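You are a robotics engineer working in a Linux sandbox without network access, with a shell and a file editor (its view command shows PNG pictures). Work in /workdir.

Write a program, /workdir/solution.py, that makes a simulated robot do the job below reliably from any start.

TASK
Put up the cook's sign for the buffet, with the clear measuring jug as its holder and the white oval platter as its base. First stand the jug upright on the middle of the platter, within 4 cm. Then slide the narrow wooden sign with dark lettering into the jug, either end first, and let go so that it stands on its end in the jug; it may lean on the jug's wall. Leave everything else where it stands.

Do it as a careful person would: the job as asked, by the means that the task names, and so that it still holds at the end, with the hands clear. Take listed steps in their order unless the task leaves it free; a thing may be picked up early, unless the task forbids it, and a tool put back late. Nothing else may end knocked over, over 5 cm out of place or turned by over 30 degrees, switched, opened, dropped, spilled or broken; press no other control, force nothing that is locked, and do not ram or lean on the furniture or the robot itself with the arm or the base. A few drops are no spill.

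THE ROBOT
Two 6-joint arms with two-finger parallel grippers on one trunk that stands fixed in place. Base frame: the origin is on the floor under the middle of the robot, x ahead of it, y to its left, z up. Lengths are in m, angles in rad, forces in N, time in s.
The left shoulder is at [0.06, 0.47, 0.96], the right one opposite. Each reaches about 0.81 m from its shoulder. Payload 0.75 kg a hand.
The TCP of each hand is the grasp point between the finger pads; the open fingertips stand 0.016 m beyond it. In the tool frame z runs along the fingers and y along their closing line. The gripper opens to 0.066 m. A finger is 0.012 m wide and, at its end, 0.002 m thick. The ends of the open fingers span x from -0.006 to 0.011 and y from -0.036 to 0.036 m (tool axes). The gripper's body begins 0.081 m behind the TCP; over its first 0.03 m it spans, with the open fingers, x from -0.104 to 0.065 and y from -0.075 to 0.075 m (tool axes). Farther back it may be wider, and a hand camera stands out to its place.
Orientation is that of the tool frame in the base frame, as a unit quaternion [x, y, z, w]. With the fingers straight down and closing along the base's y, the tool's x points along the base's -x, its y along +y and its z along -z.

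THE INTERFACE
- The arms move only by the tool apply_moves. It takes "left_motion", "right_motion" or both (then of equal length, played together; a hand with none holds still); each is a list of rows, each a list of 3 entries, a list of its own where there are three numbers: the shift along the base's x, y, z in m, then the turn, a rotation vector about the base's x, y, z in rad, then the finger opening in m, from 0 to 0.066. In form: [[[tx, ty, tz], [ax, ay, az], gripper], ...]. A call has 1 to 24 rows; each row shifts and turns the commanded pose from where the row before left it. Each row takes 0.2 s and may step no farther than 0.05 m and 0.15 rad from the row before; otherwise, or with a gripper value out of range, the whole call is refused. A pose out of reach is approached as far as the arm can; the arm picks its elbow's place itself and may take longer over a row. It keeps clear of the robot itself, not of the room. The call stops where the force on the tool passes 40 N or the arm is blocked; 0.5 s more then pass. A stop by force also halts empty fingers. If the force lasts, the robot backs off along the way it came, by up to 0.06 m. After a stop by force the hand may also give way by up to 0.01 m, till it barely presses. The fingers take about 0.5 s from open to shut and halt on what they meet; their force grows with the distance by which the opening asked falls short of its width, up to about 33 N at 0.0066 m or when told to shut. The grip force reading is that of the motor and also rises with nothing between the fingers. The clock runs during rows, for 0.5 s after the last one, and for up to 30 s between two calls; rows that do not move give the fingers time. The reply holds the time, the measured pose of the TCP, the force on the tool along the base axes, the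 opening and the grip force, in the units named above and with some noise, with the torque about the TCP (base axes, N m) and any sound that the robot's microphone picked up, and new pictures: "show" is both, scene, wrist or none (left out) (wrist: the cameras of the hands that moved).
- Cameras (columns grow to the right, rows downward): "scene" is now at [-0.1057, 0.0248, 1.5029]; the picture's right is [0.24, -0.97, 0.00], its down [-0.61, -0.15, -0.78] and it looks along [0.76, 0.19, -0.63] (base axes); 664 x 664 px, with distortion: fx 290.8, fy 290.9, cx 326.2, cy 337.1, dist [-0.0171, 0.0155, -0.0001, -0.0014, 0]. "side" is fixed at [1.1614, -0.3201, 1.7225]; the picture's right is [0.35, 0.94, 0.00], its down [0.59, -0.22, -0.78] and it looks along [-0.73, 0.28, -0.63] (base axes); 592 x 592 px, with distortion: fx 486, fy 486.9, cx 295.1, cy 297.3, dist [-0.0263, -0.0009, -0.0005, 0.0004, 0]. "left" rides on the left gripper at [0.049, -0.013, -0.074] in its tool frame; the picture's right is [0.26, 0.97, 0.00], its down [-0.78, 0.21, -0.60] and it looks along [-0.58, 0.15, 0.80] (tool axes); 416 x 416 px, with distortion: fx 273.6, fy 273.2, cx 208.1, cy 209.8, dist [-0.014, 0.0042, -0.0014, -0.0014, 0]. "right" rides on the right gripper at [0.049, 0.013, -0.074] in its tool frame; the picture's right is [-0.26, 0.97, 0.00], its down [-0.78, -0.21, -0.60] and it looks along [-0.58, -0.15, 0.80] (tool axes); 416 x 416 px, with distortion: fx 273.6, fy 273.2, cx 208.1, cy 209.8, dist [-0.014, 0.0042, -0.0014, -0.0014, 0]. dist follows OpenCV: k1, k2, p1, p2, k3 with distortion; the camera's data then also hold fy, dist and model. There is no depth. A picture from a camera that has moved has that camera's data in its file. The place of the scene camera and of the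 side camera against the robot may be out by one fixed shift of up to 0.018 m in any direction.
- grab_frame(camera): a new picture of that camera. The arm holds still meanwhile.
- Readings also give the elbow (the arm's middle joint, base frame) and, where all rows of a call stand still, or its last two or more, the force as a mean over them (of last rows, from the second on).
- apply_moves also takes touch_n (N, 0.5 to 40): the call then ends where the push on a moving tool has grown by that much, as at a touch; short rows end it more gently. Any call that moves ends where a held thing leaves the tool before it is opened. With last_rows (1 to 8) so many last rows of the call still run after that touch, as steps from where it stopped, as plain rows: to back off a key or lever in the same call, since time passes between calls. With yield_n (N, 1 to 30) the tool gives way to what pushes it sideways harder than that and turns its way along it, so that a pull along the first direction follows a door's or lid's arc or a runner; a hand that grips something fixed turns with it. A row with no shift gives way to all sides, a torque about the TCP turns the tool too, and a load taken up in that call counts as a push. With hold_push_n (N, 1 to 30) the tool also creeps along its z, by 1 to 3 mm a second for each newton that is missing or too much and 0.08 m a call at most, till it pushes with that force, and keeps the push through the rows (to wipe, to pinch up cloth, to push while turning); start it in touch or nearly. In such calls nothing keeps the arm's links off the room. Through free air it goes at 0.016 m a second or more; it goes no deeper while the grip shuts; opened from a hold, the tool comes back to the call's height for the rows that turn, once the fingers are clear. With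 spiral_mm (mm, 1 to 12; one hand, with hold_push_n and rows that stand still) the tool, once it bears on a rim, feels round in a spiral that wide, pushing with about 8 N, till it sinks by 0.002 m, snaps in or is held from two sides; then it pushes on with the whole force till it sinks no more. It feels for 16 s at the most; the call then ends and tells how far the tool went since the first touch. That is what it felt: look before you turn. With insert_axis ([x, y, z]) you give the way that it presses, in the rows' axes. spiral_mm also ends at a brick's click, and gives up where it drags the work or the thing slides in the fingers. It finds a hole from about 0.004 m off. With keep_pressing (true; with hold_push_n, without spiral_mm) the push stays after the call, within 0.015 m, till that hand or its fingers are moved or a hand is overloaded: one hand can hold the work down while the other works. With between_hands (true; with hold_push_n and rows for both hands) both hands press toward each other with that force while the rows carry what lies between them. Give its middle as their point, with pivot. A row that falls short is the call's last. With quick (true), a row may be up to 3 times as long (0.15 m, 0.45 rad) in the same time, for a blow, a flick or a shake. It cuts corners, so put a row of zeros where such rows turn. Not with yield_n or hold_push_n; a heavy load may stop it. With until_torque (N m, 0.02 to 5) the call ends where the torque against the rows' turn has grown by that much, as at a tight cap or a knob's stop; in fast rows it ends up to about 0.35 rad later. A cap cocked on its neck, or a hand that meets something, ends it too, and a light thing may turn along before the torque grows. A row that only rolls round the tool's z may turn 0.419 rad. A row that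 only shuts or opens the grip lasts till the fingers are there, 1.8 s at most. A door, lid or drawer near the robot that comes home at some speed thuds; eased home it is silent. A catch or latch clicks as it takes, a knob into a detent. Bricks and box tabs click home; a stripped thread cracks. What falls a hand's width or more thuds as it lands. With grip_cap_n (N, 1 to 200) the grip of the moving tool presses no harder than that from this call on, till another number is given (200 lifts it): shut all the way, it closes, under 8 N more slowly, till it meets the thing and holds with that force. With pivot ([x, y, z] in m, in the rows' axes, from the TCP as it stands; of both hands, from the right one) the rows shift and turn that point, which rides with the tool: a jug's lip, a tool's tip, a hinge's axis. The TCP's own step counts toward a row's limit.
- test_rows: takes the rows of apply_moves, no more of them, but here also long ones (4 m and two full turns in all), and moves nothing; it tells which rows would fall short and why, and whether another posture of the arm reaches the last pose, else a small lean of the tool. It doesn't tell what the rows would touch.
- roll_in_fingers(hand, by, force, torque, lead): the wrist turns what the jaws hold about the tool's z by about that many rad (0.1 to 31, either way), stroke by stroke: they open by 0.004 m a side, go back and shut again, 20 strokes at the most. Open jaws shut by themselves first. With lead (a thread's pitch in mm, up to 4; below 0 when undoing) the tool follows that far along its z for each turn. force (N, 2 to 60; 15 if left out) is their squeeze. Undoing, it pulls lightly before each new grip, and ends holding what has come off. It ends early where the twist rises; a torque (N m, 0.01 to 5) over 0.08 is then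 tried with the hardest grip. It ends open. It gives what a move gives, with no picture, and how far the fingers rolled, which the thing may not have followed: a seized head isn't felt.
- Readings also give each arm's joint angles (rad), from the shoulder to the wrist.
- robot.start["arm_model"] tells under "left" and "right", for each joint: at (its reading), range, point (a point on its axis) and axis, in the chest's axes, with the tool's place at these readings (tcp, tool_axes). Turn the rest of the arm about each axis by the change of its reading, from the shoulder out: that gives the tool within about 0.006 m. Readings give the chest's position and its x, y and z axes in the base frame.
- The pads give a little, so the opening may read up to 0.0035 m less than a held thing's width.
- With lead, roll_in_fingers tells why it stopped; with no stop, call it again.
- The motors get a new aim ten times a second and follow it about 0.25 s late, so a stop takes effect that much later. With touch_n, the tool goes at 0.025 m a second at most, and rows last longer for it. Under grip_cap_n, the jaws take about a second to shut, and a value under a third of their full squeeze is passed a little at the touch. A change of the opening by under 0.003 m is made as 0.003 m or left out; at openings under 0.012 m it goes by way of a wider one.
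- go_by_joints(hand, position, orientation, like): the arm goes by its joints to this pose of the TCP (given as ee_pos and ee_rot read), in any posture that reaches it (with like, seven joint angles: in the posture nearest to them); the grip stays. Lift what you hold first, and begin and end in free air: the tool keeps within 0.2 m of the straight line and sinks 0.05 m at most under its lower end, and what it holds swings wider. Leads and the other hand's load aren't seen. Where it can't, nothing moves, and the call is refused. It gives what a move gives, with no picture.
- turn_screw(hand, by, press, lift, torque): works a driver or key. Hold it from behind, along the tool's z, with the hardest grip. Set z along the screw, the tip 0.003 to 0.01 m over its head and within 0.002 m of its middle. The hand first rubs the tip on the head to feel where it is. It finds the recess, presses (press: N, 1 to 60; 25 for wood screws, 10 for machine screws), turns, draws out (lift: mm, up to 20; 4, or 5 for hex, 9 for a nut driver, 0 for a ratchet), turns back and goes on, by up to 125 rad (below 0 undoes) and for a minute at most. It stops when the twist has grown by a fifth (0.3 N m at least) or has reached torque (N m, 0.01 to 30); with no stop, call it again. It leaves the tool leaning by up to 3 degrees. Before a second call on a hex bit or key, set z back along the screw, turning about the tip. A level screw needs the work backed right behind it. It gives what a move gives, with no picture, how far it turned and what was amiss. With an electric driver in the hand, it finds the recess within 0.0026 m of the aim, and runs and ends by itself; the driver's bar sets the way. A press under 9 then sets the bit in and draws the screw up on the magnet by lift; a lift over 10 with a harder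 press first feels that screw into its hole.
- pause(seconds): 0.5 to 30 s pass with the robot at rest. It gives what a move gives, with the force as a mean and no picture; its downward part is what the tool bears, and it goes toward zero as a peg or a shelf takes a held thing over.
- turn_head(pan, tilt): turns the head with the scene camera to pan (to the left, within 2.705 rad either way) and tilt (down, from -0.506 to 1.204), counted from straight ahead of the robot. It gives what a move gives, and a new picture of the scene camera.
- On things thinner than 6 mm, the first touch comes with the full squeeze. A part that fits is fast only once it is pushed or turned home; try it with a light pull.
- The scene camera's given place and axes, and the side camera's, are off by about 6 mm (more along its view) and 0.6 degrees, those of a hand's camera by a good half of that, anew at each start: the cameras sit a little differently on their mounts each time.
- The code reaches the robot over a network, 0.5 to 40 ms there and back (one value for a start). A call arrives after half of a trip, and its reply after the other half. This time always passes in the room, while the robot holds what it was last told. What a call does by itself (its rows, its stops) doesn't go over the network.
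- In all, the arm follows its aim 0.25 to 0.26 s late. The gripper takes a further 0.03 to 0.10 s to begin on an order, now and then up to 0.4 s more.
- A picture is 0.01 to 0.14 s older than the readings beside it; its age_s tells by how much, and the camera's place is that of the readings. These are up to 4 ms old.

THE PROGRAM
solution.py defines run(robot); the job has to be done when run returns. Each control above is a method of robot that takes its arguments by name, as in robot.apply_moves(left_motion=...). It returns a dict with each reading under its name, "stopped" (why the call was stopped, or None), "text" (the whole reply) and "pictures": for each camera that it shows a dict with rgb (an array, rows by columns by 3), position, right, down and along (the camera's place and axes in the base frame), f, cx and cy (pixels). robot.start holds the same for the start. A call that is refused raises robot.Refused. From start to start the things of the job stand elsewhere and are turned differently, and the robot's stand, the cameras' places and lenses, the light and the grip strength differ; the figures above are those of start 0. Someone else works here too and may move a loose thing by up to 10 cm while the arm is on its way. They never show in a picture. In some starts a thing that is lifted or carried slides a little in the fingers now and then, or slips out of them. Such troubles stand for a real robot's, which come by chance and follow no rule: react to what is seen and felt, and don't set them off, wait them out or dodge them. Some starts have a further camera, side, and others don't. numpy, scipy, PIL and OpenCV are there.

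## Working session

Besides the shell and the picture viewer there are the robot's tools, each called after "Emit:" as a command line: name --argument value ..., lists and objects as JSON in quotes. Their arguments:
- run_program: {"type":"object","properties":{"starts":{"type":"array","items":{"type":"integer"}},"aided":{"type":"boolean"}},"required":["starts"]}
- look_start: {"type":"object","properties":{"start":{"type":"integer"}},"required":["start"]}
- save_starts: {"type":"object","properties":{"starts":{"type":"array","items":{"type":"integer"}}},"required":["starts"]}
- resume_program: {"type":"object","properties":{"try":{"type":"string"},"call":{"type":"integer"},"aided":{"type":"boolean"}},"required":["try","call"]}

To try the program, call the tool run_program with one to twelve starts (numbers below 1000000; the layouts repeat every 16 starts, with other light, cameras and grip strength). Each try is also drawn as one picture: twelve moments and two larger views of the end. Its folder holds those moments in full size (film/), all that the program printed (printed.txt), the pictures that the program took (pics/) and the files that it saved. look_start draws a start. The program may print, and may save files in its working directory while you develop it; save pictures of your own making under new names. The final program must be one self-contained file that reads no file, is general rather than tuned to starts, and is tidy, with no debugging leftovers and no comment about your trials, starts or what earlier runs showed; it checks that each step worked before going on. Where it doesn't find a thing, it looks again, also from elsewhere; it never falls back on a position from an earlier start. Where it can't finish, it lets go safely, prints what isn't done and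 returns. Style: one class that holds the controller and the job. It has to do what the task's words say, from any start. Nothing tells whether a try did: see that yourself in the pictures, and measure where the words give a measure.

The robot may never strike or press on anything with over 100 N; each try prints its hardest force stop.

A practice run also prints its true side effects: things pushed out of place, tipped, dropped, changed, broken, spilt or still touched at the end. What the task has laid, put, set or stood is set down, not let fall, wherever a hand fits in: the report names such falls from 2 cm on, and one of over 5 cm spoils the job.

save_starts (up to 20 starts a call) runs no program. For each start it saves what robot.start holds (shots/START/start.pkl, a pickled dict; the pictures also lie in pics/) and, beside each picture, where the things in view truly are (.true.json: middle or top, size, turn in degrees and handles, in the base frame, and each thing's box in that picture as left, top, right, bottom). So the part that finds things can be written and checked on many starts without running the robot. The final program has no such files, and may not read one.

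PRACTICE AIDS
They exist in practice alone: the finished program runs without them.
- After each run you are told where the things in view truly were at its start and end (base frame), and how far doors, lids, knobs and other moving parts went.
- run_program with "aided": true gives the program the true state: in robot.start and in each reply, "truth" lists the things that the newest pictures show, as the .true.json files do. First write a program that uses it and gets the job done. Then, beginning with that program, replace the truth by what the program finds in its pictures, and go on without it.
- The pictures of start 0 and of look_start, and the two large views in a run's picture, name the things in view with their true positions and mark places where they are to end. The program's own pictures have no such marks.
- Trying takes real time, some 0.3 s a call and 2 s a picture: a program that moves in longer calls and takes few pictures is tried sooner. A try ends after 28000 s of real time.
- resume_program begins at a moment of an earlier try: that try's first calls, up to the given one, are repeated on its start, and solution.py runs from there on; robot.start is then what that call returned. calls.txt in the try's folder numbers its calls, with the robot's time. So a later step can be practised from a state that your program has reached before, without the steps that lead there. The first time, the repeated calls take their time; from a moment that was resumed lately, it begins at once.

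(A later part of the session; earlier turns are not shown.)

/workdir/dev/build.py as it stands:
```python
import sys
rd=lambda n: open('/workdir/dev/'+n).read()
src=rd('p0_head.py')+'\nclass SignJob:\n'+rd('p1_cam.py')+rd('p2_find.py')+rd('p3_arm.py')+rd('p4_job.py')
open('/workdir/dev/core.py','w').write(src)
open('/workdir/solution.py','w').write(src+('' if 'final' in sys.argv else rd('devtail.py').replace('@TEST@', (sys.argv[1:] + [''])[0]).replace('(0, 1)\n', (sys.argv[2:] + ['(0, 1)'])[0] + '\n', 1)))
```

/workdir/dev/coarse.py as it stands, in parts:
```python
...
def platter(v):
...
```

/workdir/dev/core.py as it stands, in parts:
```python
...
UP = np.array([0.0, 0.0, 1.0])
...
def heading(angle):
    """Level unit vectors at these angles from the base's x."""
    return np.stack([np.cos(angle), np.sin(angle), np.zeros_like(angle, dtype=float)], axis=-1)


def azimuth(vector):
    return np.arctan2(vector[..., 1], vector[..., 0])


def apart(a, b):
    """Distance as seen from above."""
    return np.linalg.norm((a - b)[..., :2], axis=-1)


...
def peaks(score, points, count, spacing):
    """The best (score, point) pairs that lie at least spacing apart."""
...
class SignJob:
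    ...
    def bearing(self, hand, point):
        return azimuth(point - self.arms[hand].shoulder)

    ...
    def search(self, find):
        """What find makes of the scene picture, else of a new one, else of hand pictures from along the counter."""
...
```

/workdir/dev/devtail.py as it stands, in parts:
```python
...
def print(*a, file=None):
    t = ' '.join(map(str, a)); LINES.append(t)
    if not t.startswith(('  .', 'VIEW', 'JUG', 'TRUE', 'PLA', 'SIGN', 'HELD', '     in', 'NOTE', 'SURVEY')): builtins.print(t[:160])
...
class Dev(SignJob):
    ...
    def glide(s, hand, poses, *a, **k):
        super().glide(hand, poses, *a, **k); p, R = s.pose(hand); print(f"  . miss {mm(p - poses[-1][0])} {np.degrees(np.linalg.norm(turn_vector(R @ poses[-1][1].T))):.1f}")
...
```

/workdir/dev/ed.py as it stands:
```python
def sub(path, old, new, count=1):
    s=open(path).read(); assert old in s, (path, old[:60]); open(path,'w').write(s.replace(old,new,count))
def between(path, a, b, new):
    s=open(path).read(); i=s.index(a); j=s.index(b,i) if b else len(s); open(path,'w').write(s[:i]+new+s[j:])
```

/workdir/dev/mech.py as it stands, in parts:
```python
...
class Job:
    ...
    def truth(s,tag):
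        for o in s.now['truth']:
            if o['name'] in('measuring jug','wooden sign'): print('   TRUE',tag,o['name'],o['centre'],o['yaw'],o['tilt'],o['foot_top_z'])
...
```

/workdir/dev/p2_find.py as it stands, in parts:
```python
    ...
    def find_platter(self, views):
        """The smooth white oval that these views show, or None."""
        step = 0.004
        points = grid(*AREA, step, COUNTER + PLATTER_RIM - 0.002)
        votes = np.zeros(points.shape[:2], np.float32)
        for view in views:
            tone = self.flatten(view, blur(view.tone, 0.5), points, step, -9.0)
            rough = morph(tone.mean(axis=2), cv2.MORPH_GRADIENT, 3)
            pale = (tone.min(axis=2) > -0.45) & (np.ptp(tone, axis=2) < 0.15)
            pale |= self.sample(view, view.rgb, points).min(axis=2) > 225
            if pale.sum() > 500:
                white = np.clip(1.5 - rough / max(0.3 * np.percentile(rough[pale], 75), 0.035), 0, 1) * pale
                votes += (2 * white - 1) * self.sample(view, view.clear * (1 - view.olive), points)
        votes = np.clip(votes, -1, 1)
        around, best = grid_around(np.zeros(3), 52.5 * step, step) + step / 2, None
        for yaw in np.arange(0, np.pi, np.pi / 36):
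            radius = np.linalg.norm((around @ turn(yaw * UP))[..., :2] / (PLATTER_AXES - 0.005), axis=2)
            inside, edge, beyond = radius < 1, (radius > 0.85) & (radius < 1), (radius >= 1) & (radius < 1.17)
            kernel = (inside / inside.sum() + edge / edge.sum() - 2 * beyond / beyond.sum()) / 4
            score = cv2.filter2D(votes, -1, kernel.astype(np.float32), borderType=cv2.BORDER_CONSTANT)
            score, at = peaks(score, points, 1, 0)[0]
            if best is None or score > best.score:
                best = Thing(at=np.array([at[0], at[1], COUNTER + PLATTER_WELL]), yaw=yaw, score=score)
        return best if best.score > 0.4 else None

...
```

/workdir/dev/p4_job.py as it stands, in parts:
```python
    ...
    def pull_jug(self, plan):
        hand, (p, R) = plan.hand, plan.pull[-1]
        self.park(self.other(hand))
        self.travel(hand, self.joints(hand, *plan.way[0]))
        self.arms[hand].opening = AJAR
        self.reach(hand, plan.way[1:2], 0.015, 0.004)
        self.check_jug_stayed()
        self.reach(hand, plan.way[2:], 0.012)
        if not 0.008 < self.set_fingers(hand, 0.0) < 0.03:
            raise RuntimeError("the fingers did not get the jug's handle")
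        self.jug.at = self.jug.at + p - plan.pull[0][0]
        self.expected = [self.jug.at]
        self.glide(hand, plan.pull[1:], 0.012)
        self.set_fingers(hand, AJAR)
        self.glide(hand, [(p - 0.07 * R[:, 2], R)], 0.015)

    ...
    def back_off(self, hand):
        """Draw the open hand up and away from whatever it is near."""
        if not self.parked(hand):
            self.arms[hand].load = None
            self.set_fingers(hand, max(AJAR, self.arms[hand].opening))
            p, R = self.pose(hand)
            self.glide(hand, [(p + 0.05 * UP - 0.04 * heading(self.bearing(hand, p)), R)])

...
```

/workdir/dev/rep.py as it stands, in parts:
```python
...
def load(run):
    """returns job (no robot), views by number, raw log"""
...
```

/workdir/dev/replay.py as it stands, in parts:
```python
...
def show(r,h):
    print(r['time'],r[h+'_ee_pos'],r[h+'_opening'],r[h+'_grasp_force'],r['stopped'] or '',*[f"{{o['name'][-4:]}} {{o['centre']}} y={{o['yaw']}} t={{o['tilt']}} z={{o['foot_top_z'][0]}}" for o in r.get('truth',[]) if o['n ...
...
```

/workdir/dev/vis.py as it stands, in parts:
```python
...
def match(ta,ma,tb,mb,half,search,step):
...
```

```bash
cd /workdir; grep -v '^VIEW\|miss\|go_by' runs/014_start100/full.txt | sed -E 's/ sign \[.*//; s/ q=\[[^]]*\]//' | cut -c1-170 | sed -n '5,75p'; for r in 96 103 104; do grep 'TRUE' runs/014_start$r/full.txt | sed -E 's/ sign \[.*//' | head -5; done
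```

```text
JUG view 4 at=[ 0.553 -0.023  0.91 ] score=0.31 handle=0.52@69 err=[ 9.1 -1.3] yawerr=3 tilt=0
JUG view 6 at=[ 0.551 -0.024  0.91 ] score=0.30 handle=0.31@354 err=[ 7.1 -2.8] yawerr=-72 tilt=0
JUG view 8 at=[ 0.554 -0.021  0.91 ] score=0.39 handle=0.87@69 err=[10.1  0.7] yawerr=3 tilt=0
SURVEY right [ 0.528 -0.02 ] [4, 6, 8] [ 0.553 -0.023] yaw=69 err=[ 8.8 -1.1] 3
PLATTER [1, 4, 6, 8] at=[0.56  0.356 0.916] yaw=100 score=0.81 err=[9. 4.]
SIGN standing [1, 4, 6, 8] None None
SIGN [1] at=[0.365 0.185 0.932] d=[ 0.022  1.    -0.   ] up=[-0. -0.  1.] ov=[0.97] err=[ 6.5 -1.4  0.5] yaw=89.0 tilt=0
NOTE look offset=0.379 stands=False t=10.0
PLAN jug left [0.56  0.356 0.916] cost=4.94 tilt=56 aside=-0.70 side=-1 askew=26
PLAN jug left [0.49 0.1  0.91] cost=4.94 tilt=56 aside=-0.70 side=-1 askew=26
PLAN pull left cost=3.40
PLAN jug right [ 0.36 -0.01  0.91] cost=2.88 tilt=40 aside=0.50 side=1 askew=2
PLAN pull right None
CHOSE left pull -0.6000000000000001 [ 0.253 -0.779 -0.574]
  . 12 apply left t=18.7 p=[0.5741,0.1055,1.037] F=[-18.0,8.9,-2.4] o=0.0449  
NOTE stayed?
JUG view 1 at=[ 0.549 -0.021  0.91 ] score=0.41 handle=0.66@87 err=[ 9.8 61.1] yawerr=19 tilt=0
JUG view 13 at=[ 0.548 -0.082  0.91 ] score=0.52 handle=1.00@75 err=[ 8.3 -0.4] yawerr=7 tilt=0
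Trouble: the jug is no longer where it was
TRUE before fingers 13 0.0449 0.0661  jug [0.545, -0.068, 0.982] yaw=68.0 tilt=0 z=0.91
  . 14 apply left t=20.4 p=[0.5746,0.1052,1.037] F=[-16.2,7.9,-1.3] o=0.0449  
TRUE fingers 0.045->0.0449 14 0.0449 0.0661  jug [0.545, -0.068, 0.982] yaw=68.0 tilt=0 z=0.91
  . 15 apply left t=21.7 p=[0.5411,0.129,1.0853] F=[19.0,-8.6,2.2] o=0.0449  
TRUE before fingers 16 0.0449 0.0661  jug [0.545, -0.068, 0.982] yaw=68.0 tilt=0 z=0.91
  . 17 apply left t=25.0 p=[0.2951,0.4702,1.1618] F=[10.0,1.2,6.7] o=0.0661  
TRUE fingers 0.066->0.0661 17 0.0661 0.0661  jug [0.545, -0.068, 0.982] yaw=68.0 tilt=0 z=0.91
PLATTER [18] at=[0.56  0.356 0.916] yaw=100 score=0.81 err=[9. 4.]
SIGN [18] at=[0.365 0.185 0.932] d=[ 0.023  1.    -0.001] up=[-0.001 -0.     1.   ] ov=[0.97] err=[ 6.4 -1.4  0.5] yaw=89.0 tilt=0
JUG view 21 at=[ 0.545 -0.084  0.91 ] score=0.39 handle=0.77@66 err=[ 5.8 -2.4] yawerr=-2 tilt=0
JUG view 23 at=[ 0.549 -0.081  0.91 ] score=0.39 handle=1.09@69 err=[9.3 0.6] yawerr=1 tilt=0
SURVEY right [ 0.548 -0.082] [21, 23] [ 0.547 -0.083] yaw=69 err=[ 7.5 -0.9] 1
PLATTER [18, 21, 23] at=[0.564 0.352 0.916] yaw=100 score=0.81 err=[13.  0.]
SIGN standing [18, 21, 23] None None
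SIGN [18] at=[0.365 0.185 0.932] d=[ 0.023  1.    -0.001] up=[-0.001 -0.     1.   ] ov=[0.97] err=[ 6.4 -1.4  0.5] yaw=89.0 tilt=0
NOTE look offset=0.435 stands=False t=31.2
PLAN jug left [0.564 0.352 0.916] None
PLAN jug left [0.49 0.1  0.91] None
PLAN pull left cost=3.40
PLAN jug right [ 0.36 -0.01  0.91] cost=1.55 tilt=31 aside=0.50 side=1 askew=2
PLAN pull right None
CHOSE right [ 0.36 -0.01  0.91] 31
  . 30 apply right t=42.8 p=[0.4856,-0.0774,1.0787] F=[-19.3,-16.1,-10.8] o=0.0661  
NOTE stayed?
JUG view 18 at=[ 0.544 -0.081  0.91 ] score=0.08 handle=0.11@138 err=[4.5 0.6] yawerr=70 tilt=0
  . 32 apply right t=44.4 p=[0.496,-0.054,1.0263] F=[3.8,1.8,6.0] o=0.0661  
  . 33 apply right t=45.1 p=[0.4933,-0.0555,1.0253] F=[19.2,17.0,5.5] o=0.0661  
  . 34 apply right t=45.9 p=[0.4928,-0.0573,1.0257] F=[-14.2,-11.7,-6.6] o=0.0661  
  . 35 apply right t=46.6 p=[0.4955,-0.0531,1.0316] F=[-20.9,-16.1,-9.4] o=0.0661  
TRUE before fingers 35 0.0661 0.0661  jug [0.545, -0.068, 0.982] yaw=68.0 tilt=0 z=0.91
  . 36 apply right t=48.7 p=[0.4959,-0.0523,1.0328] F=[-13.2,-12.1,0.1] o=0.0061  
TRUE fingers 0.000->0.0061 36 0.0661 0.0061  jug [0.547, -0.057, 0.985] yaw=77.0 tilt=2 z=0.908
  . 37 apply right t=49.5 p=[0.4946,-0.0545,1.0342] F=[-11.5,-7.2,-2.8] o=0.0055  
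  . 38 apply right t=52.6 p=[0.3003,-0.0024,1.0476] F=[10.9,16.2,2.2] o=0.0052  
TRUE carried 38 0.0661 0.0052  jug [0.348, 0.017, 0.995] yaw=99.0 tilt=5 z=0.914
PLATTER [39, 40] at=[0.56  0.356 0.916] yaw=100 score=0.81 err=[9. 4.]
  . 41 apply right t=53.8 p=[0.2999,-0.0026,1.0405] F=[1.7,3.7,6.4] o=0.0052  
TRUE before set_down 41 0.0661 0.0052  jug [0.347, 0.016, 0.988] yaw=100.0 tilt=5 z=0.906
  . 42 apply right t=56.3 p=[0.2992,-0.0016,1.0388] F=[3.3,6.4,9.9] o=0.0052 {'hold_push_n': 3,'insert_axis': [0,0,-1]} 
TRUE before fingers 42 0.0661 0.0052  jug [0.347, 0.017, 0.987] yaw=100.0 tilt=5 z=0.907
  . 43 apply right t=58.7 p=[0.2992,-0.0016,1.0389] F=[0.2,0.9,-1.1] o=0.0452  
TRUE fingers 0.045->0.0452 43 0.0661 0.0452  jug [0.345, 0.024, 0.982] yaw=104.0 tilt=0 z=0.91
  . 44 apply right t=60.8 p=[0.2984,-0.0668,1.1108] F=[9.1,15.5,5.9] o=0.0452  
TRUE before fingers 46 0.0661 0.0452  jug [0.345, 0.024, 0.982] yaw=104.0 tilt=0 z=0.91
  . 47 apply right t=66.0 p=[0.2994,-0.4705,1.1601] F=[-3.3,1.2,-4.1] o=0.0661  
TRUE fingers 0.066->0.0661 47 0.0661 0.0661  jug [0.345, 0.024, 0.982] yaw=104.0 tilt=0 z=0.91
PLATTER [48] at=[0.56  0.356 0.916] yaw=100 score=0.81 err=[9. 4.]
SIGN [48] at=[0.365 0.186 0.932] d=[ 0.024  1.    -0.001] up=[-0.001 -0.     1.   ] ov=[0.97] err=[ 6.4 -0.3  0.4] yaw=89.0 tilt=0
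JUG view 51 at=[0.355 0.01  0.91 ] score=0.23 handle=1.15@102 err=[6.4 0.1] yawerr=-2 tilt=0
JUG view 53 at=[0.356 0.009 0.91 ] score=0.38 handle=0.51@102 err=[ 6.9 -0.4] yawerr=-2 tilt=0
SURVEY left [ 0.36 -0.01] [51, 53] [0.355 0.009] yaw=102 err=[ 6.6 -0.2] -2
PLATTER [48, 51, 53] at=[0.56  0.356 0.916] yaw=100 score=0.81 err=[9. 4.]
TRUE before fingers 19 0.0659 0.0449  jug [0.527, -0.018, 0.982] yaw=-97.0 tilt=0 z=0.91
TRUE fingers 0.000->0.0197 20 0.0659 0.0197  jug [0.529, -0.019, 0.983] yaw=-94.0 tilt=0 z=0.91
TRUE before fingers 21 0.0659 0.0197  jug [0.431, -0.003, 0.983] yaw=-94.0 tilt=1 z=0.909
TRUE fingers 0.045->0.0447 22 0.0659 0.0447  jug [0.431, -0.002, 0.982] yaw=-94.0 tilt=0 z=0.91
TRUE pulled 23 0.0659 0.0447  jug [0.431, -0.002, 0.982] yaw=-94.0 tilt=0 z=0.91
TRUE before fingers 13 0.045 0.066  jug [0.574, 0.001, 0.982] yaw=42.0 tilt=0 z=0.91
TRUE fingers 0.000->0.0091 14 0.0091 0.066  jug [0.549, 0.012, 0.984] yaw=28.0 tilt=1 z=0.909
TRUE before fingers 15 0.0089 0.066  jug [0.477, 0.088, 0.984] yaw=26.0 tilt=2 z=0.909
TRUE fingers 0.045->0.0449 16 0.0449 0.066  jug [0.478, 0.087, 0.982] yaw=27.0 tilt=0 z=0.91
TRUE pulled 17 0.0449 0.066  jug [0.478, 0.087, 0.982] yaw=27.0 tilt=0 z=0.91
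TRUE before fingers 16 0.0449 0.0659  jug [0.44, -0.118, 0.982] yaw=127.0 tilt=0 z=0.91
TRUE fingers 0.000->0.0139 17 0.0139 0.0659  jug [0.442, -0.114, 0.983] yaw=132.0 tilt=1 z=0.91
TRUE before fingers 18 0.013 0.0659  jug [0.416, -0.014, 0.983] yaw=136.0 tilt=1 z=0.909
TRUE fingers 0.045->0.0451 19 0.0451 0.0659  jug [0.417, -0.012, 0.982] yaw=137.0 tilt=0 z=0.91
TRUE pulled 20 0.0451 0.0659  jug [0.417, -0.012, 0.982] yaw=137.0 tilt=0 z=0.91
```

```bash
cd /workdir; grep -v 'VIEW\|go_by\|^JUG' runs/014_start100/full.txt | sed -E 's/ sign \[.*//; s/ q=\[[^]]*\]//' | cut -c1-150 | awk '/CHOSE left \[0.56  0.356/{f=1} f' | head -48; grep -h '^PLATTER' runs/013_*/full.txt runs/014_*/full.txt | python3 -c "
import sys,re,numpy as np
e=[]
for l in sys.stdin:
    m=re.match(r'PLATTER \[(\d+), (\d+)\] (.*)',l)
    if m:
        k=re.search(r'score=(\S+) err=\[(.*)\]',l); e.append(f'{k[1]}:{np.linalg.norm(np.array(k[2].split(),float)):.0f}' if k else '-')
print(*e)"
```

```text
CHOSE left [0.56  0.356 0.916] 27
  . 60 apply left t=84.5 p=[0.2931,0.029,1.0825] F=[-6.7,11.8,-4.6] o=0.0661  
  . miss [ 0.6 -0.3 -1.6] 0.2
NOTE stayed?
  . 62 apply left t=86.1 p=[0.2946,0.0056,1.0281] F=[1.8,-0.1,6.3] o=0.0661  
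  . miss [-0.5 -0.1 -0.8] 0.3
TRUE before fingers 62 0.0661 0.0661  jug [0.345, 0.024, 0.982] yaw=104.0 tilt=0 z=0.91
  . 63 apply left t=88.0 p=[0.2941,0.0054,1.0276] F=[1.7,-1.2,9.7] o=0.0067  
TRUE fingers 0.000->0.0067 63 0.0067 0.0661  jug [0.342, 0.019, 0.983] yaw=99.0 tilt=1 z=0.909
  . 64 apply left t=89.2 p=[0.2942,0.0058,1.0439] F=[0.2,0.2,-9.5] o=0.0064  
  . miss [-0.6  0.1 -4.9] 0.6
  . 65 apply left t=91.7 p=[0.4223,0.1028,1.0312] F=[17.4,-14.3,3.9] o=0.0064  
  . miss [ 0.  -0.4 -5.9] 0.6
TRUE carried 65 0.0064 0.0661  jug [0.464, 0.132, 0.988] yaw=114.0 tilt=1 z=0.913
PLATTER [66, 67] at=[0.528 0.356 0.916] yaw=70 score=0.42 err=[-23.   4.]
Trouble: the platter has moved
  . 68 apply left t=92.7 p=[0.4218,0.1045,1.0389] F=[1.7,-1.6,-10.0] o=0.0064  
  . miss [-0.4  1.4 -0.1] 0.6
TRUE before set_down 68 0.0064 0.0661  jug [0.464, 0.134, 0.995] yaw=115.0 tilt=2 z=0.92
  . 69 apply left t=95.2 p=[0.4214,0.1062,1.0273] F=[13.4,-10.0,6.6] o=0.0064 {'hold_push_n': 3,'insert_axis': [0,0,-1]} 
TRUE before fingers 69 0.0064 0.0661  jug [0.464, 0.135, 0.984] yaw=114.0 tilt=3 z=0.907
  . 70 apply left t=96.7 p=[0.4218,0.106,1.0275] F=[9.8,-7.6,3.3] o=0.0455  
TRUE fingers 0.045->0.0455 70 0.0455 0.0661  jug [0.466, 0.132, 0.982] yaw=113.0 tilt=0 z=0.91
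TRUE before fingers 70 0.0455 0.0661  jug [0.466, 0.132, 0.982] yaw=113.0 tilt=0 z=0.91
  . 71 apply left t=98.1 p=[0.4217,0.1061,1.0275] F=[8.6,-6.8,2.7] o=0.0455  
TRUE fingers 0.045->0.0455 71 0.0455 0.0661  jug [0.466, 0.132, 0.982] yaw=113.0 tilt=0 z=0.91
  . 72 apply left t=99.4 p=[0.3904,0.1351,1.066] F=[12.9,-11.2,2.8] o=0.0455  
  . miss [ -2.4   1.2 -11.5] 0.8
TRUE before fingers 74 0.0455 0.0661  jug [0.458, 0.13, 0.982] yaw=98.0 tilt=0 z=0.91
  . 75 apply left t=104.2 p=[0.2984,0.4714,1.1594] F=[11.2,-1.5,7.8] o=0.0661  
TRUE fingers 0.066->0.0661 75 0.0661 0.0661  jug [0.458, 0.13, 0.982] yaw=98.0 tilt=0 z=0.91
PLATTER [76] at=[0.56  0.352 0.916] yaw=100 score=0.72 err=[9. 0.]
SIGN [76] at=[0.366 0.185 0.932] d=[ 0.022  1.    -0.   ] up=[-0. -0.  1.] ov=[0.97] err=[ 6.5 -1.3  0.5] yaw=89.0 tilt=0
SURVEY left [0.477 0.124] [79, 81] [0.466 0.116] yaw=99 err=[6.3 0.7] 1
PLATTER [76, 79, 81] at=[0.56  0.352 0.916] yaw=100 score=0.77 err=[9. 0.]
SIGN standing [76, 79, 81] None None
SIGN [76] at=[0.366 0.185 0.932] d=[ 0.022  1.    -0.   ] up=[-0. -0.  1.] ov=[0.97] err=[ 6.5 -1.3  0.5] yaw=89.0 tilt=0
NOTE look offset=0.254 stands=False t=110.2
PLAN jug left [0.56  0.352 0.916] cost=0.94 tilt=27 aside=-0.50 side=-1 askew=11
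CHOSE left [0.56  0.352 0.916] 27
  . 88 apply left t=121.7 p=[0.4023,0.1177,1.0829] F=[-11.9,10.5,-5.1] o=0.0661  
  . miss [-0.5  0.2 -1.6] 0.3
NOTE stayed?
  . 90 apply left t=123.3 p=[0.4116,0.0956,1.0258] F=[1.1,-0.5,6.0] o=0.0661  
  . miss [-0.4  0.1 -3.5] 0.6
  . 91 apply left t=124.0 p=[0.4118,0.0948,1.0244] F=[8.7,-8.1,-2.7] o=0.0661  
  . miss [-0.3 -0.7 -4.9] 0.5
  . 92 apply left t=124.9 p=[0.4133,0.0973,1.0306] F=[0.6,-0.9,-8.5] o=0.0661  
0.81:10 0.43:13 0.53:14 0.58:10 0.61:10 0.74:2 0.46:14 0.50:7 0.59:6 0.54:2 0.79:10 0.46:9 0.47:10 0.57:7 0.62:5 0.81:12 - 0.46:5 0.51:10 0.60:9 - - 0.47:6 0.56:8 0.61:9 0.79:9 0.46:9 0.62:9 0.62:8 0.74:6 - - 0.44:18 0.54:9 0.55:6 0.81:10 0.42:23 0.46:13 0.60:9 0.61:9 - 0.63:4 0.60:5 0.60:9 - 0.56:3 0.64:5 0.67:4 - 0.53:0 0.65:4 0.60:4
```

```bash
cd /workdir/dev; python3 - <<'E'
from ed import *
f='p4_job.py'
sub(f,"if not 0.008 < self.set_fingers","if not 0.004 < self.set_fingers")
sub(f,"self.glide(hand, [(p + 0.05 * UP - 0.04 * heading(self.bearing(hand, p)), R)])",
"camera_below = R[2, 0] < 0\n            self.glide(hand, [(p - 0.07 * R[:, 2] if camera_below else p + 0.07 * UP - 0.03 * heading(azimuth(R[:, 2])), R)])")
sub('p2_find.py',"            score, at = peaks(score, points, 1, 0)[0]\n            if best is None","            score, at = peaks(score + habit, points, 1, 0)[0]\n            if best is None")
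sub('p2_find.py',"        votes = np.clip(votes, -1, 1)\n","        votes = np.clip(votes, -1, 1)\n        habit = 0.06 * (apart(points, self.platter.at) < 0.015) if self.platter else 0.0\n")
E
cat > t34.py <<'E'
from rep import *
for run in sys.argv[1:]:
    job,views,log=load(run); out=[]
    for n,v in views.items():
        if v.cam=='scene' and n+1 in views and views[n+1].cam=='left' and n>0 and abs(v.truth['wooden sign']['centre'][2]-.932)<.002:
            t=v.truth['serving platter']; first=views[1]; job.platter=None; ref=job.find_platter([first]); r=[]
            for d in (0,-0.03,-0.05):
                job.platter=Thing(at=ref.at+(0,d,0),yaw=ref.yaw); f=job.find_platter([v,views[n+1]])
                r.append('-' if f is None else f"{apart(f.at,job.platter.at)*1000:.0f}")
            out.append('/'.join(r))
    print(run,*out,flush=True)
E
python3 t34.py 014_start100 013_start97 013_start98 013_start99 013_start101 013_start102 013_start103 014_start96; python3 build.py sign "(2, 62)"
```

```text
014_start100 9/44/59 6/26/46 4/26/46 4/26/46
013_start97 9/-/- 4/30/50 4/34/54 6/34/54
013_start98 4/34/54 4/34/54 0/30/50
013_start99 -/-/- -/-/- 14/22/40 8/15/42 6/26/46
013_start101 12/32/51 4/30/50 8/31/51 4/30/50
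013_start102 9/15/42 6/26/46 4/26/46 6/26/46
013_start103 -/-/- 9/27/47 4/30/50 4/26/46
014_start96 -/-/- 0/30/50 4/26/46 4/26/46
```

Emit:
run_program --starts '[105,106,107,108,109,110,111,113]' --aided true

```text
start 105: the program ran to its end; ended at 173 s after 129 calls; force stops 0; side effects: none; picture: runs/015_start105/film.png
truly, at the start (base frame, m): measuring jug middle [0.423, -0.077, 0.982], turned 123.0 degrees; serving platter middle [0.546, 0.401, 0.924], turned 95.0 degrees; wooden sign middle [0.36, 0.297, 0.932], turned 101.0 degrees; dial middle [0.62, -0.36, 0.958], turned to 0.0 degrees (shut 0.0, open 355.0); kitchen timer middle [0.62, -0.36, 0.927], turned -105.0 degrees
truly, at the end (base frame, m): measuring jug middle [0.538, 0.403, 0.989], turned 121.0 degrees; serving platter middle [0.546, 0.401, 0.924], turned 95.0 degrees; wooden sign middle [0.549, 0.397, 1.0], turned 65.0 degrees; dial middle [0.62, -0.36, 0.958], turned to 0.0 degrees (shut 0.0, open 355.0); kitchen timer middle [0.62, -0.36, 0.927], turned -105.0 degrees
truly, parts that move: dial turns from 0 (shut) to 355 (open) degrees: 0 at the start, 0 to 0 on the way, 0 at the end; ketchup bottle flip lid turns from 0 (shut) to 150 (open) degrees: -0 at the start, -0 to -0 on the way, -0 at the end; top linen unit drawer slides from 0 (shut) to 495 (open) mm: 0 at the start, 0 to 0 on the way, 0 at the end; second linen unit drawer slides from 0 (shut) to 495 (open) mm: 0 at the start, 0 to 0 on the way, 0 at the end; tongs lock ring slides from 0 (shut) to 13 (open) mm: -0 at the start, -0 to -0 on the way, -0 at the end; pan unit drawer slides from 0 (shut) to 495 (open) mm: 0 at the start, 0 to 0 on the way, 0 at the end; heat dial turns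 from 0 (shut) to 220 (open) degrees: 40 at the start, 40 to 40 on the way, 40 at the end
CHOSE right [0.38 0.   0.91] 27
CHOSE left [0.54  0.4   0.916] 27
CHOSE left [0.54  0.4   0.916] 27
INJECT at row 61 [0.522 0.396 1.238]
Trouble: the sign slipped out of the left hand
Done.
cpu 27.167533716

start 106: the program ran to its end; ended at 248 s after 168 calls; force stops 0; side effects: none; picture: runs/015_start106/film.png
truly, at the start (base frame, m): measuring jug middle [0.422, -0.227, 0.982], turned -121.0 degrees; serving platter middle [0.639, 0.208, 0.924], turned -91.0 degrees; wooden sign middle [0.475, 0.119, 0.932], turned 84.0 degrees; dial middle [0.67, -0.51, 0.958], turned to 0.0 degrees (shut 0.0, open 355.0); kitchen timer middle [0.67, -0.51, 0.927], turned -105.0 degrees
truly, at the end (base frame, m): measuring jug middle [0.637, 0.191, 0.989], turned -86.0 degrees; serving platter middle [0.639, 0.208, 0.924], turned -91.0 degrees; wooden sign middle [0.525, 0.258, 0.96], turned 68.0 degrees; dial middle [0.67, -0.51, 0.958], turned to 0.0 degrees (shut 0.0, open 355.0); kitchen timer middle [0.67, -0.51, 0.927], turned -105.0 degrees
truly, parts that move: dial turns from 0 (shut) to 355 (open) degrees: 0 at the start, 0 to 0 on the way, 0 at the end; top linen unit drawer slides from 0 (shut) to 495 (open) mm: 0 at the start, 0 to 0 on the way, 0 at the end; pan unit drawer slides from 0 (shut) to 495 (open) mm: 0 at the start, 0 to 0 on the way, 0 at the end; tongs lock ring slides from 0 (shut) to 13 (open) mm: -0 at the start, -0 to -0 on the way, -0 at the end; heat dial turns from 0 (shut) to 220 (open) degrees: 40 at the start, 40 to 40 on the way, 40 at the end
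CHOSE right [ 0.4  -0.03  0.91] 27
CHOSE left [0.4  0.31 0.91] 27
CHOSE left [0.632 0.208 0.916] 35
INJECT at row 22 [0.503 0.263 1.067]
Trouble: the sign slipped out of the left hand
Trouble: the left arm fell short
Trouble: the sign lies where the hand can't take it
Trouble: the sign lies where the hand can't take it
Trouble: the sign lies where the hand can't take it
Not done: the sign does not stand in the jug
cpu 50.607676526

start 107: the program ran to its end; ended at 191 s after 131 calls; force stops 0; side effects: none; picture: runs/015_start107/film.png
truly, at the start (base frame, m): measuring jug middle [0.488, -0.233, 0.982], turned -117.0 degrees; serving platter middle [0.513, 0.105, 0.924], turned -80.0 degrees; wooden sign middle [0.268, 0.156, 0.932], turned -84.0 degrees; dial middle [0.57, -0.61, 0.958], turned to 0.0 degrees (shut 0.0, open 355.0); sauce bowl middle [0.59, -0.4, 0.933], turned -90.0 degrees; kitchen timer middle [0.57, -0.61, 0.927], turned -105.0 degrees; green tomato slice middle [0.6, 0.559, 0.92], turned 98.0 degrees; green tomato slice middle [0.593, 0.644, 0.92], turned 145.0 degrees; sauce spoon middle [0.61, -0.5, 0.919], turned 3.0 degrees; top linen unit drawer middle [0.505, -0.334, 0.78], slid to 0.0 (shut 0.0, open 0.495)
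truly, at the end (base frame, m): measuring jug middle [0.522, 0.09, 0.989], turned -74.0 degrees; serving platter middle [0.513, 0.105, 0.924], turned -80.0 degrees; wooden sign middle [0.517, 0.108, 1.005], turned 106.0 degrees; dial middle [0.57, -0.61, 0.958], turned to 0.0 degrees (shut 0.0, open 355.0); sauce bowl middle [0.59, -0.4, 0.933], turned -90.0 degrees; kitchen timer middle [0.57, -0.61, 0.927], turned -105.0 degrees; green tomato slice middle [0.6, 0.559, 0.92], turned 98.0 degrees; green tomato slice middle [0.593, 0.644, 0.92], turned 145.0 degrees; sauce spoon middle [0.61, -0.5, 0.919], turned 3.0 degrees
truly, parts that move: dial turns from 0 (shut) to 355 (open) degrees: 0 at the start, 0 to 0 on the way, 0 at the end; top linen unit drawer slides from 0 (shut) to 495 (open) mm: 0 at the start, 0 to 0 on the way, 0 at the end; ketchup bottle flip lid turns from 0 (shut) to 150 (open) degrees: -0 at the start, -0 to -0 on the way, -0 at the end; tongs lock ring slides from 0 (shut) to 13 (open) mm: -0 at the start, -0 to -0 on the way, -0 at the end; second linen unit drawer slides from 0 (shut) to 495 (open) mm: 0 at the start, 0 to 0 on the way, 0 at the end; pan unit drawer slides from 0 (shut) to 495 (open) mm: 0 at the start, 0 to 0 on the way, 0 at the end; heat dial turns from 0 (shut) to 220 (open) degrees: 40 at the start, 40 to 40 on the way, 40 at the end
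CHOSE right [ 0.35 -0.02  0.91] 27
CHOSE left [0.512 0.108 0.916] 27
INJECT at row 16 [0.336 0.214 1.019]
Trouble: the sign slipped out of the left hand
Trouble: the left arm fell short
Done.
cpu 37.117215778

start 108: the program ran to its end; ended at 165 s after 123 calls; force stops 0; side effects: none; picture: runs/015_start108/film.png
truly, at the start (base frame, m): measuring jug middle [0.471, -0.111, 0.982], turned -140.0 degrees; serving platter middle [0.64, 0.385, 0.924], turned -90.0 degrees; wooden sign middle [0.437, 0.362, 0.932], turned 70.0 degrees; dial middle [0.67, -0.41, 0.958], turned to 0.0 degrees (shut 0.0, open 355.0); kitchen timer middle [0.67, -0.41, 0.927], turned -105.0 degrees
truly, at the end (base frame, m): measuring jug middle [0.645, 0.375, 0.989], turned -54.0 degrees; serving platter middle [0.64, 0.385, 0.924], turned -90.0 degrees; wooden sign middle [0.656, 0.389, 1.004], turned -135.0 degrees; dial middle [0.67, -0.41, 0.958], turned to 0.0 degrees (shut 0.0, open 355.0); kitchen timer middle [0.67, -0.41, 0.927], turned -105.0 degrees
truly, parts that move: dial turns from 0 (shut) to 355 (open) degrees: 0 at the start, 0 to 0 on the way, 0 at the end; top linen unit drawer slides from 0 (shut) to 495 (open) mm: 0 at the start, 0 to 0 on the way, 0 at the end; tongs lock ring slides from 0 (shut) to 13 (open) mm: -0 at the start, -0 to -0 on the way, -0 at the end; ketchup bottle flip lid turns from 0 (shut) to 150 (open) degrees: -0 at the start, -0 to -0 on the way, -0 at the end; second linen unit drawer slides from 0 (shut) to 495 (open) mm: 0 at the start, 0 to 0 on the way, 0 at the end; pan unit drawer slides from 0 (shut) to 495 (open) mm: 0 at the start, 0 to 0 on the way, 0 at the end; heat dial turns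 from 0 (shut) to 220 (open) degrees: 40 at the start, 40 to 40 on the way, 40 at the end
CHOSE right [0.41 0.02 0.91] 27
Trouble: the jug is no longer where it was
CHOSE right [0.41 0.02 0.91] 27
CHOSE left [0.64  0.384 0.916] 27
INJECT at row 60 [0.616 0.396 1.232]
Trouble: the sign slipped out of the left hand
Done.
cpu 29.120495648000002

start 109: the program ran to its end; ended at 182 s after 130 calls; force stops 0; side effects: none; picture: runs/015_start109/film.png
truly, at the start (base frame, m): measuring jug middle [0.366, -0.126, 0.982], turned 100.0 degrees; serving platter middle [0.498, 0.233, 0.924], turned -88.0 degrees; wooden sign middle [0.306, 0.143, 0.932], turned -103.0 degrees; dial middle [0.57, -0.51, 0.958], turned to 0.0 degrees (shut 0.0, open 355.0); kitchen timer middle [0.57, -0.51, 0.927], turned -105.0 degrees; sauce bowl middle [0.59, -0.3, 0.933], turned -90.0 degrees; sauce spoon middle [0.61, -0.4, 0.919], turned 3.0 degrees; green tomato slice middle [0.6, 0.659, 0.92], turned 98.0 degrees; pan unit drawer middle [0.506, 0.37, 0.786], slid to 0.0 (shut 0.0, open 0.495)
truly, at the end (base frame, m): measuring jug middle [0.5, 0.233, 0.989], turned 120.0 degrees; serving platter middle [0.498, 0.233, 0.924], turned -88.0 degrees; wooden sign middle [0.505, 0.219, 1.005], turned -32.0 degrees; dial middle [0.57, -0.51, 0.958], turned to 0.0 degrees (shut 0.0, open 355.0); kitchen timer middle [0.57, -0.51, 0.927], turned -105.0 degrees; sauce bowl middle [0.59, -0.3, 0.933], turned -90.0 degrees; sauce spoon middle [0.61, -0.4, 0.919], turned 3.0 degrees; green tomato slice middle [0.6, 0.659, 0.92], turned 98.0 degrees; pan unit drawer middle [0.506, 0.37, 0.786], slid to 0.0 (shut 0.0, open 0.495)
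truly, parts that move: dial turns from 0 (shut) to 355 (open) degrees: 0 at the start, 0 to 0 on the way, 0 at the end; pan unit drawer slides from 0 (shut) to 495 (open) mm: 0 at the start, 0 to 0 on the way, 0 at the end; top linen unit drawer slides from 0 (shut) to 495 (open) mm: 0 at the start, 0 to 0 on the way, 0 at the end; ketchup bottle flip lid turns from 0 (shut) to 150 (open) degrees: -0 at the start, -0 to -0 on the way, -0 at the end; tongs lock ring slides from 0 (shut) to 13 (open) mm: -0 at the start, -0 to -0 on the way, -0 at the end; heat dial turns from 0 (shut) to 220 (open) degrees: 40 at the start, 40 to 40 on the way, 40 at the end
CHOSE right [0.4  0.01 0.91] 27
CHOSE left [0.5   0.232 0.916] 27
Trouble: the sign slipped out of the left hand
Done.
cpu 36.513535028

start 110: the program ran to its end; ended at 328 s after 219 calls; force stops 0; side effects: none; picture: runs/015_start110/film.png
truly, at the start (base frame, m): measuring jug middle [0.458, -0.131, 0.982], turned -175.0 degrees; serving platter middle [0.57, 0.17, 0.924], turned -90.0 degrees; wooden sign middle [0.373, 0.195, 0.932], turned -104.0 degrees; dial middle [0.62, -0.56, 0.958], turned to 0.0 degrees (shut 0.0, open 355.0); kitchen timer middle [0.62, -0.56, 0.927], turned -105.0 degrees; sauce bowl middle [0.64, -0.35, 0.933], turned -90.0 degrees; green tomato slice middle [0.65, 0.609, 0.92], turned 98.0 degrees
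truly, at the end (base frame, m): measuring jug middle [0.6, 0.171, 0.989], turned -157.0 degrees; serving platter middle [0.594, 0.181, 0.924], turned -86.0 degrees; wooden sign middle [0.613, 0.177, 1.005], turned 24.0 degrees; dial middle [0.62, -0.56, 0.958], turned to 0.0 degrees (shut 0.0, open 355.0); kitchen timer middle [0.62, -0.56, 0.927], turned -105.0 degrees; sauce bowl middle [0.64, -0.35, 0.933], turned -90.0 degrees; green tomato slice middle [0.65, 0.609, 0.92], turned 98.0 degrees
truly, parts that move: dial turns from 0 (shut) to 355 (open) degrees: 0 at the start, 0 to 0 on the way, 0 at the end; top linen unit drawer slides from 0 (shut) to 495 (open) mm: 0 at the start, 0 to 0 on the way, 0 at the end; ketchup bottle flip lid turns from 0 (shut) to 150 (open) degrees: -0 at the start, -0 to -0 on the way, -0 at the end; tongs lock ring slides from 0 (shut) to 13 (open) mm: -0 at the start, -0 to -0 on the way, -0 at the end; second linen unit drawer slides from 0 (shut) to 495 (open) mm: 0 at the start, 0 to 0 on the way, 0 at the end; pan unit drawer slides from 0 (shut) to 495 (open) mm: 0 at the start, 0 to 0 on the way, 0 at the end; heat dial turns from 0 (shut) to 220 (open) degrees: 40 at the start, 40 to 40 on the way, 40 at the end
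CHOSE right [ 0.36 -0.01  0.91] 27
Trouble: the jug is no longer where it was
CHOSE right [ 0.35 -0.02  0.91] 27
CHOSE left [0.572 0.168 0.916] 27
Trouble: the sign slipped out of the left hand
Trouble: the jug is no longer where it was
Trouble: the sign is no longer where it was
Done.
cpu 74.280710944

start 111: the program ran to its end; ended at 269 s after 179 calls; force stops 0; side effects: none; picture: runs/015_start111/film.png
truly, at the start (base frame, m): measuring jug middle [0.382, -0.151, 0.982], turned 107.0 degrees; serving platter middle [0.555, 0.303, 0.924], turned -92.0 degrees; wooden sign middle [0.312, 0.176, 0.932], turned -70.0 degrees; dial middle [0.57, -0.51, 0.958], turned to 0.0 degrees (shut 0.0, open 355.0); kitchen timer middle [0.57, -0.51, 0.927], turned -105.0 degrees; sauce bowl middle [0.59, -0.3, 0.933], turned -90.0 degrees; sauce spoon middle [0.61, -0.4, 0.919], turned 3.0 degrees; green tomato slice middle [0.6, 0.659, 0.92], turned 98.0 degrees; pan unit drawer middle [0.506, 0.37, 0.786], slid to 0.0 (shut 0.0, open 0.495)
truly, at the end (base frame, m): measuring jug middle [0.566, 0.291, 0.989], turned 138.0 degrees; serving platter middle [0.555, 0.303, 0.924], turned -92.0 degrees; wooden sign middle [0.591, 0.279, 1.001], turned -175.0 degrees; dial middle [0.57, -0.51, 0.958], turned to 0.0 degrees (shut 0.0, open 355.0); kitchen timer middle [0.57, -0.51, 0.927], turned -105.0 degrees; sauce bowl middle [0.59, -0.3, 0.933], turned -90.0 degrees; sauce spoon middle [0.61, -0.4, 0.919], turned 3.0 degrees; green tomato slice middle [0.6, 0.659, 0.92], turned 98.0 degrees; pan unit drawer middle [0.506, 0.37, 0.786], slid to 0.0 (shut 0.0, open 0.495)
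truly, parts that move: dial turns from 0 (shut) to 355 (open) degrees: 0 at the start, 0 to 0 on the way, 0 at the end; pan unit drawer slides from 0 (shut) to 495 (open) mm: 0 at the start, 0 to 0 on the way, 0 at the end; ketchup bottle flip lid turns from 0 (shut) to 150 (open) degrees: -0 at the start, -0 to -0 on the way, -0 at the end; top linen unit drawer slides from 0 (shut) to 495 (open) mm: 0 at the start, 0 to 0 on the way, 0 at the end; tongs lock ring slides from 0 (shut) to 13 (open) mm: -0 at the start, -0 to -0 on the way, -0 at the end; second linen unit drawer slides from 0 (shut) to 495 (open) mm: 0 at the start, 0 to 0 on the way, 0 at the end; heat dial turns from 0 (shut) to 220 (open) degrees: 40 at the start, 40 to 40 on the way, 40 at the end
CHOSE right [ 0.33 -0.03  0.91] 27
CHOSE left [0.56  0.308 0.916] 27
Trouble: the jug is no longer where it was
CHOSE right [ 0.33 -0.03  0.91] 27
CHOSE left [0.56  0.308 0.916] 27
INJECT at row 21 [0.367 0.291 1.038]
Trouble: the sign slipped out of the left hand
Not done: the jug is not on the middle of the platter
cpu 56.181430567999996

start 113: the program ran to its end; ended at 171 s after 117 calls; force stops 0; side effects: none; picture: runs/015_start113/film.png
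truly, at the start (base frame, m): measuring jug middle [0.429, 0.027, 0.982], turned -16.0 degrees; serving platter middle [0.62, 0.32, 0.924], turned -90.0 degrees; wooden sign middle [0.389, 0.325, 0.932], turned 110.0 degrees; dial middle [0.67, -0.41, 0.958], turned to 0.0 degrees (shut 0.0, open 355.0); kitchen timer middle [0.67, -0.41, 0.927], turned -105.0 degrees
truly, at the end (base frame, m): measuring jug middle [0.639, 0.332, 0.989], turned 28.0 degrees; serving platter middle [0.62, 0.32, 0.924], turned -90.0 degrees; wooden sign middle [0.618, 0.327, 1.005], turned -86.0 degrees; dial middle [0.67, -0.41, 0.958], turned to 0.0 degrees (shut 0.0, open 355.0); kitchen timer middle [0.67, -0.41, 0.927], turned -105.0 degrees
truly, parts that move: dial turns from 0 (shut) to 355 (open) degrees: 0 at the start, 0 to 0 on the way, 0 at the end; top linen unit drawer slides from 0 (shut) to 495 (open) mm: 0 at the start, 0 to 0 on the way, 0 at the end; tongs lock ring slides from 0 (shut) to 13 (open) mm: -0 at the start, -0 to -0 on the way, -0 at the end; pan unit drawer slides from 0 (shut) to 495 (open) mm: 0 at the start, 0 to 0 on the way, 0 at the end; heat dial turns from 0 (shut) to 220 (open) degrees: 40 at the start, 40 to 40 on the way, 40 at the end
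CHOSE left [0.608 0.32  0.916] 27
INJECT at row 39 [0.466 0.392 1.112]
Trouble: the sign slipped out of the left hand
Done.
cpu 39.450281239
```

```bash
cd /workdir; cat > dev/show.sh <<'E'
#!/bin/bash
# show.sh RUN PATTERN BEFORE AFTER
grep -v '^VIEW\|^JUG\|  . key\|^PLATTER' runs/$1/full.txt | sed -E 's/ q=\[[^]]*\]//; s/ +/ /g; s/jug (\[[^]]*\]) yaw=(\S+) tilt=(\S+) z=\S+/J\1\2\/\3/; s/sign (\[[^]]*\]) yaw=(\S+) tilt=(\S+) z=(\S+)/S\1\2\/\3 z\4/' | cut -c1-175 | grep -m${5:-1} -B$3 -A$4 -- "$2"
E
chmod +x dev/show.sh; dev/show.sh 015_start109 "slipped" 16 3; echo; dev/show.sh 015_start110 "slipped" 16 3
```

```text
 . miss [ 0.1 -0.1 -0.1] 0.5
SIGN [61, 70, 73] at=[0.307 0.142 0.932] d=[0.213 0.977 0.008] up=[ 0.008 -0.004 1. ] ov=[0.95 0.93 0.92] err=[ 0.8 -0.7 -0.2] yaw=-103.0 tilt=0
 . 74 apply left t=97.9 p=[0.3202,0.2201,0.9714] F=[1.6,0.2,6.1] o=0.0591 
 . miss [-0.2 -0.8 -0.1] 0.4
SIGN [61, 70, 73, 75] at=[0.307 0.142 0.932] d=[0.215 0.977 0.006] up=[ 0.006 -0.01 1. ] ov=[0.95 0.94 0.91 0.9 ] err=[ 0.9 -1.3 -0.3] yaw=-103.0 tilt=0
 . 76 apply left t=102.5 p=[0.3179,0.209,0.9297] F=[3.0,-0.1,6.3] o=0.0591 
 . miss [ 0.6 0.3 -0.5] 0.4
TRUE before fingers 76 0.0591 0.066 J[0.5, 0.233, 0.989]120.0/0 S[0.306, 0.143, 0.932]-103.0/0 z0.91
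 . 77 apply left t=104.0 p=[0.3168,0.2085,0.9289] F=[1.8,-0.2,6.9] o=0.0192 
TRUE fingers 0.000->0.0192 77 0.0192 0.066 J[0.5, 0.233, 0.989]120.0/0 S[0.306, 0.143, 0.933]-103.0/0 z0.91
 . 78 apply left t=106.1 p=[0.3367,0.2191,0.9773] F=[-0.2,-1.2,-10.1] o=0.0192 
 . miss [ 0.1 1.3 -2.6] 0.6
HELD [] at=[0.326 0.153 0.956] d=[-0.217 -0.976 -0.009] up=[-0.009 0.008 1. ] ov=[0.93 0.93] err=[ 0.5 -0.1 -0.2] yaw=-102.0 tilt=0
 in hand [-54.7 0. 41.6] -> [-40.5 0.2 61. ] angle [55. 55.4] nominal err=[-0. -0.9 23.8]
PLAN insert h=0.050 aside=0.25 lean=0.0
 . 81 apply left t=108.0 p=[0.3374,0.2228,1.0077] F=[3.6,-3.2,2.4] o=0.0 stopped in row 3 (left hand): the held thing left the tool; the commanded pose is now the measured one
Trouble: the sign slipped out of the left hand
TRUE before fingers 81 0.0 0.066 J[0.5, 0.233, 0.989]120.0/0 S[0.326, 0.157, 0.932]-103.0/0 z0.91
 . 82 apply left t=109.7 p=[0.3372,0.2231,1.0076] F=[-5.7,3.1,-2.5] o=0.045 
TRUE fingers 0.045->0.045 82 0.045 0.066 J[0.5, 0.233, 0.989]120.0/0 S[0.326, 0.157, 0.932]-103.0/0 z0.91

 . miss [-0.5 -0.2 -0.4] 0.3
SIGN [95, 102, 105] at=[0.374 0.194 0.932] d=[0.239 0.971 0.006] up=[ 0.006 -0.009 1. ] ov=[0.95 0.93 0.95] err=[ 1. -0.9 0.1] yaw=-104.0 tilt=0
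 . 106 apply left t=139.5 p=[0.3899,0.2713,0.972] F=[2.1,1.4,6.7] o=0.066 
 . miss [-0.7 -0.9 -0.7] 0.7
SIGN [95, 102, 105, 107] at=[0.374 0.194 0.932] d=[0.236 0.972 0.008] up=[ 0.008 -0.013 1. ] ov=[0.96 0.92 0.95 0.94] err=[ 1. -1.2 -0.2] yaw=-104.0 tilt=0
 . 108 apply left t=144.5 p=[0.3871,0.2611,0.9318] F=[3.2,0.4,5.8] o=0.066 
 . miss [-0.5 0.1 0.5] 0.3
TRUE before fingers 108 0.066 0.066 J[0.597, 0.175, 0.989]-156.0/0 S[0.373, 0.195, 0.932]-104.0/0 z0.91
 . 109 apply left t=146.2 p=[0.3871,0.2597,0.9312] F=[-0.1,0.8,6.6] o=0.0192 
TRUE fingers 0.000->0.0192 109 0.0192 0.066 J[0.597, 0.175, 0.989]-156.0/0 S[0.372, 0.195, 0.933]-104.0/0 z0.91
 . 110 apply left t=149.0 p=[0.439,0.2608,0.9768] F=[0.3,-1.7,-9.9] o=0.0192 
 . miss [ 0.8 1.7 -5.2] 0.8
HELD [] at=[0.425 0.196 0.945] d=[-0.236 -0.972 0.015] up=[0.015 0.001 1. ] ov=[0.92 0.96] err=[ 0.3 -1.3 2. ] yaw=-104.0 tilt=0
 in hand [-53.2 -0. 42. ] -> [-34.3 0.2 68.7] angle [55. 56.6] nominal err=[-0. -1.9 34.7]
PLAN insert h=0.050 aside=0.25 lean=0.12
 . 113 apply left t=151.1 p=[0.4391,0.2653,1.0274] F=[5.8,-0.9,4.5] o=0.0 stopped in row 4 (left hand): the held thing left the tool; the commanded pose is now the measured on
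Trouble: the sign slipped out of the left hand
TRUE before fingers 113 0.0 0.066 J[0.597, 0.175, 0.989]-156.0/0 S[0.429, 0.22, 0.932]-109.0/0 z0.91
 . 114 apply left t=152.9 p=[0.4392,0.2656,1.0272] F=[-2.0,0.9,-1.2] o=0.0451 
TRUE fingers 0.045->0.0451 114 0.0451 0.066 J[0.597, 0.175, 0.989]-156.0/0 S[0.429, 0.22, 0.932]-109.0/0 z0.91
```

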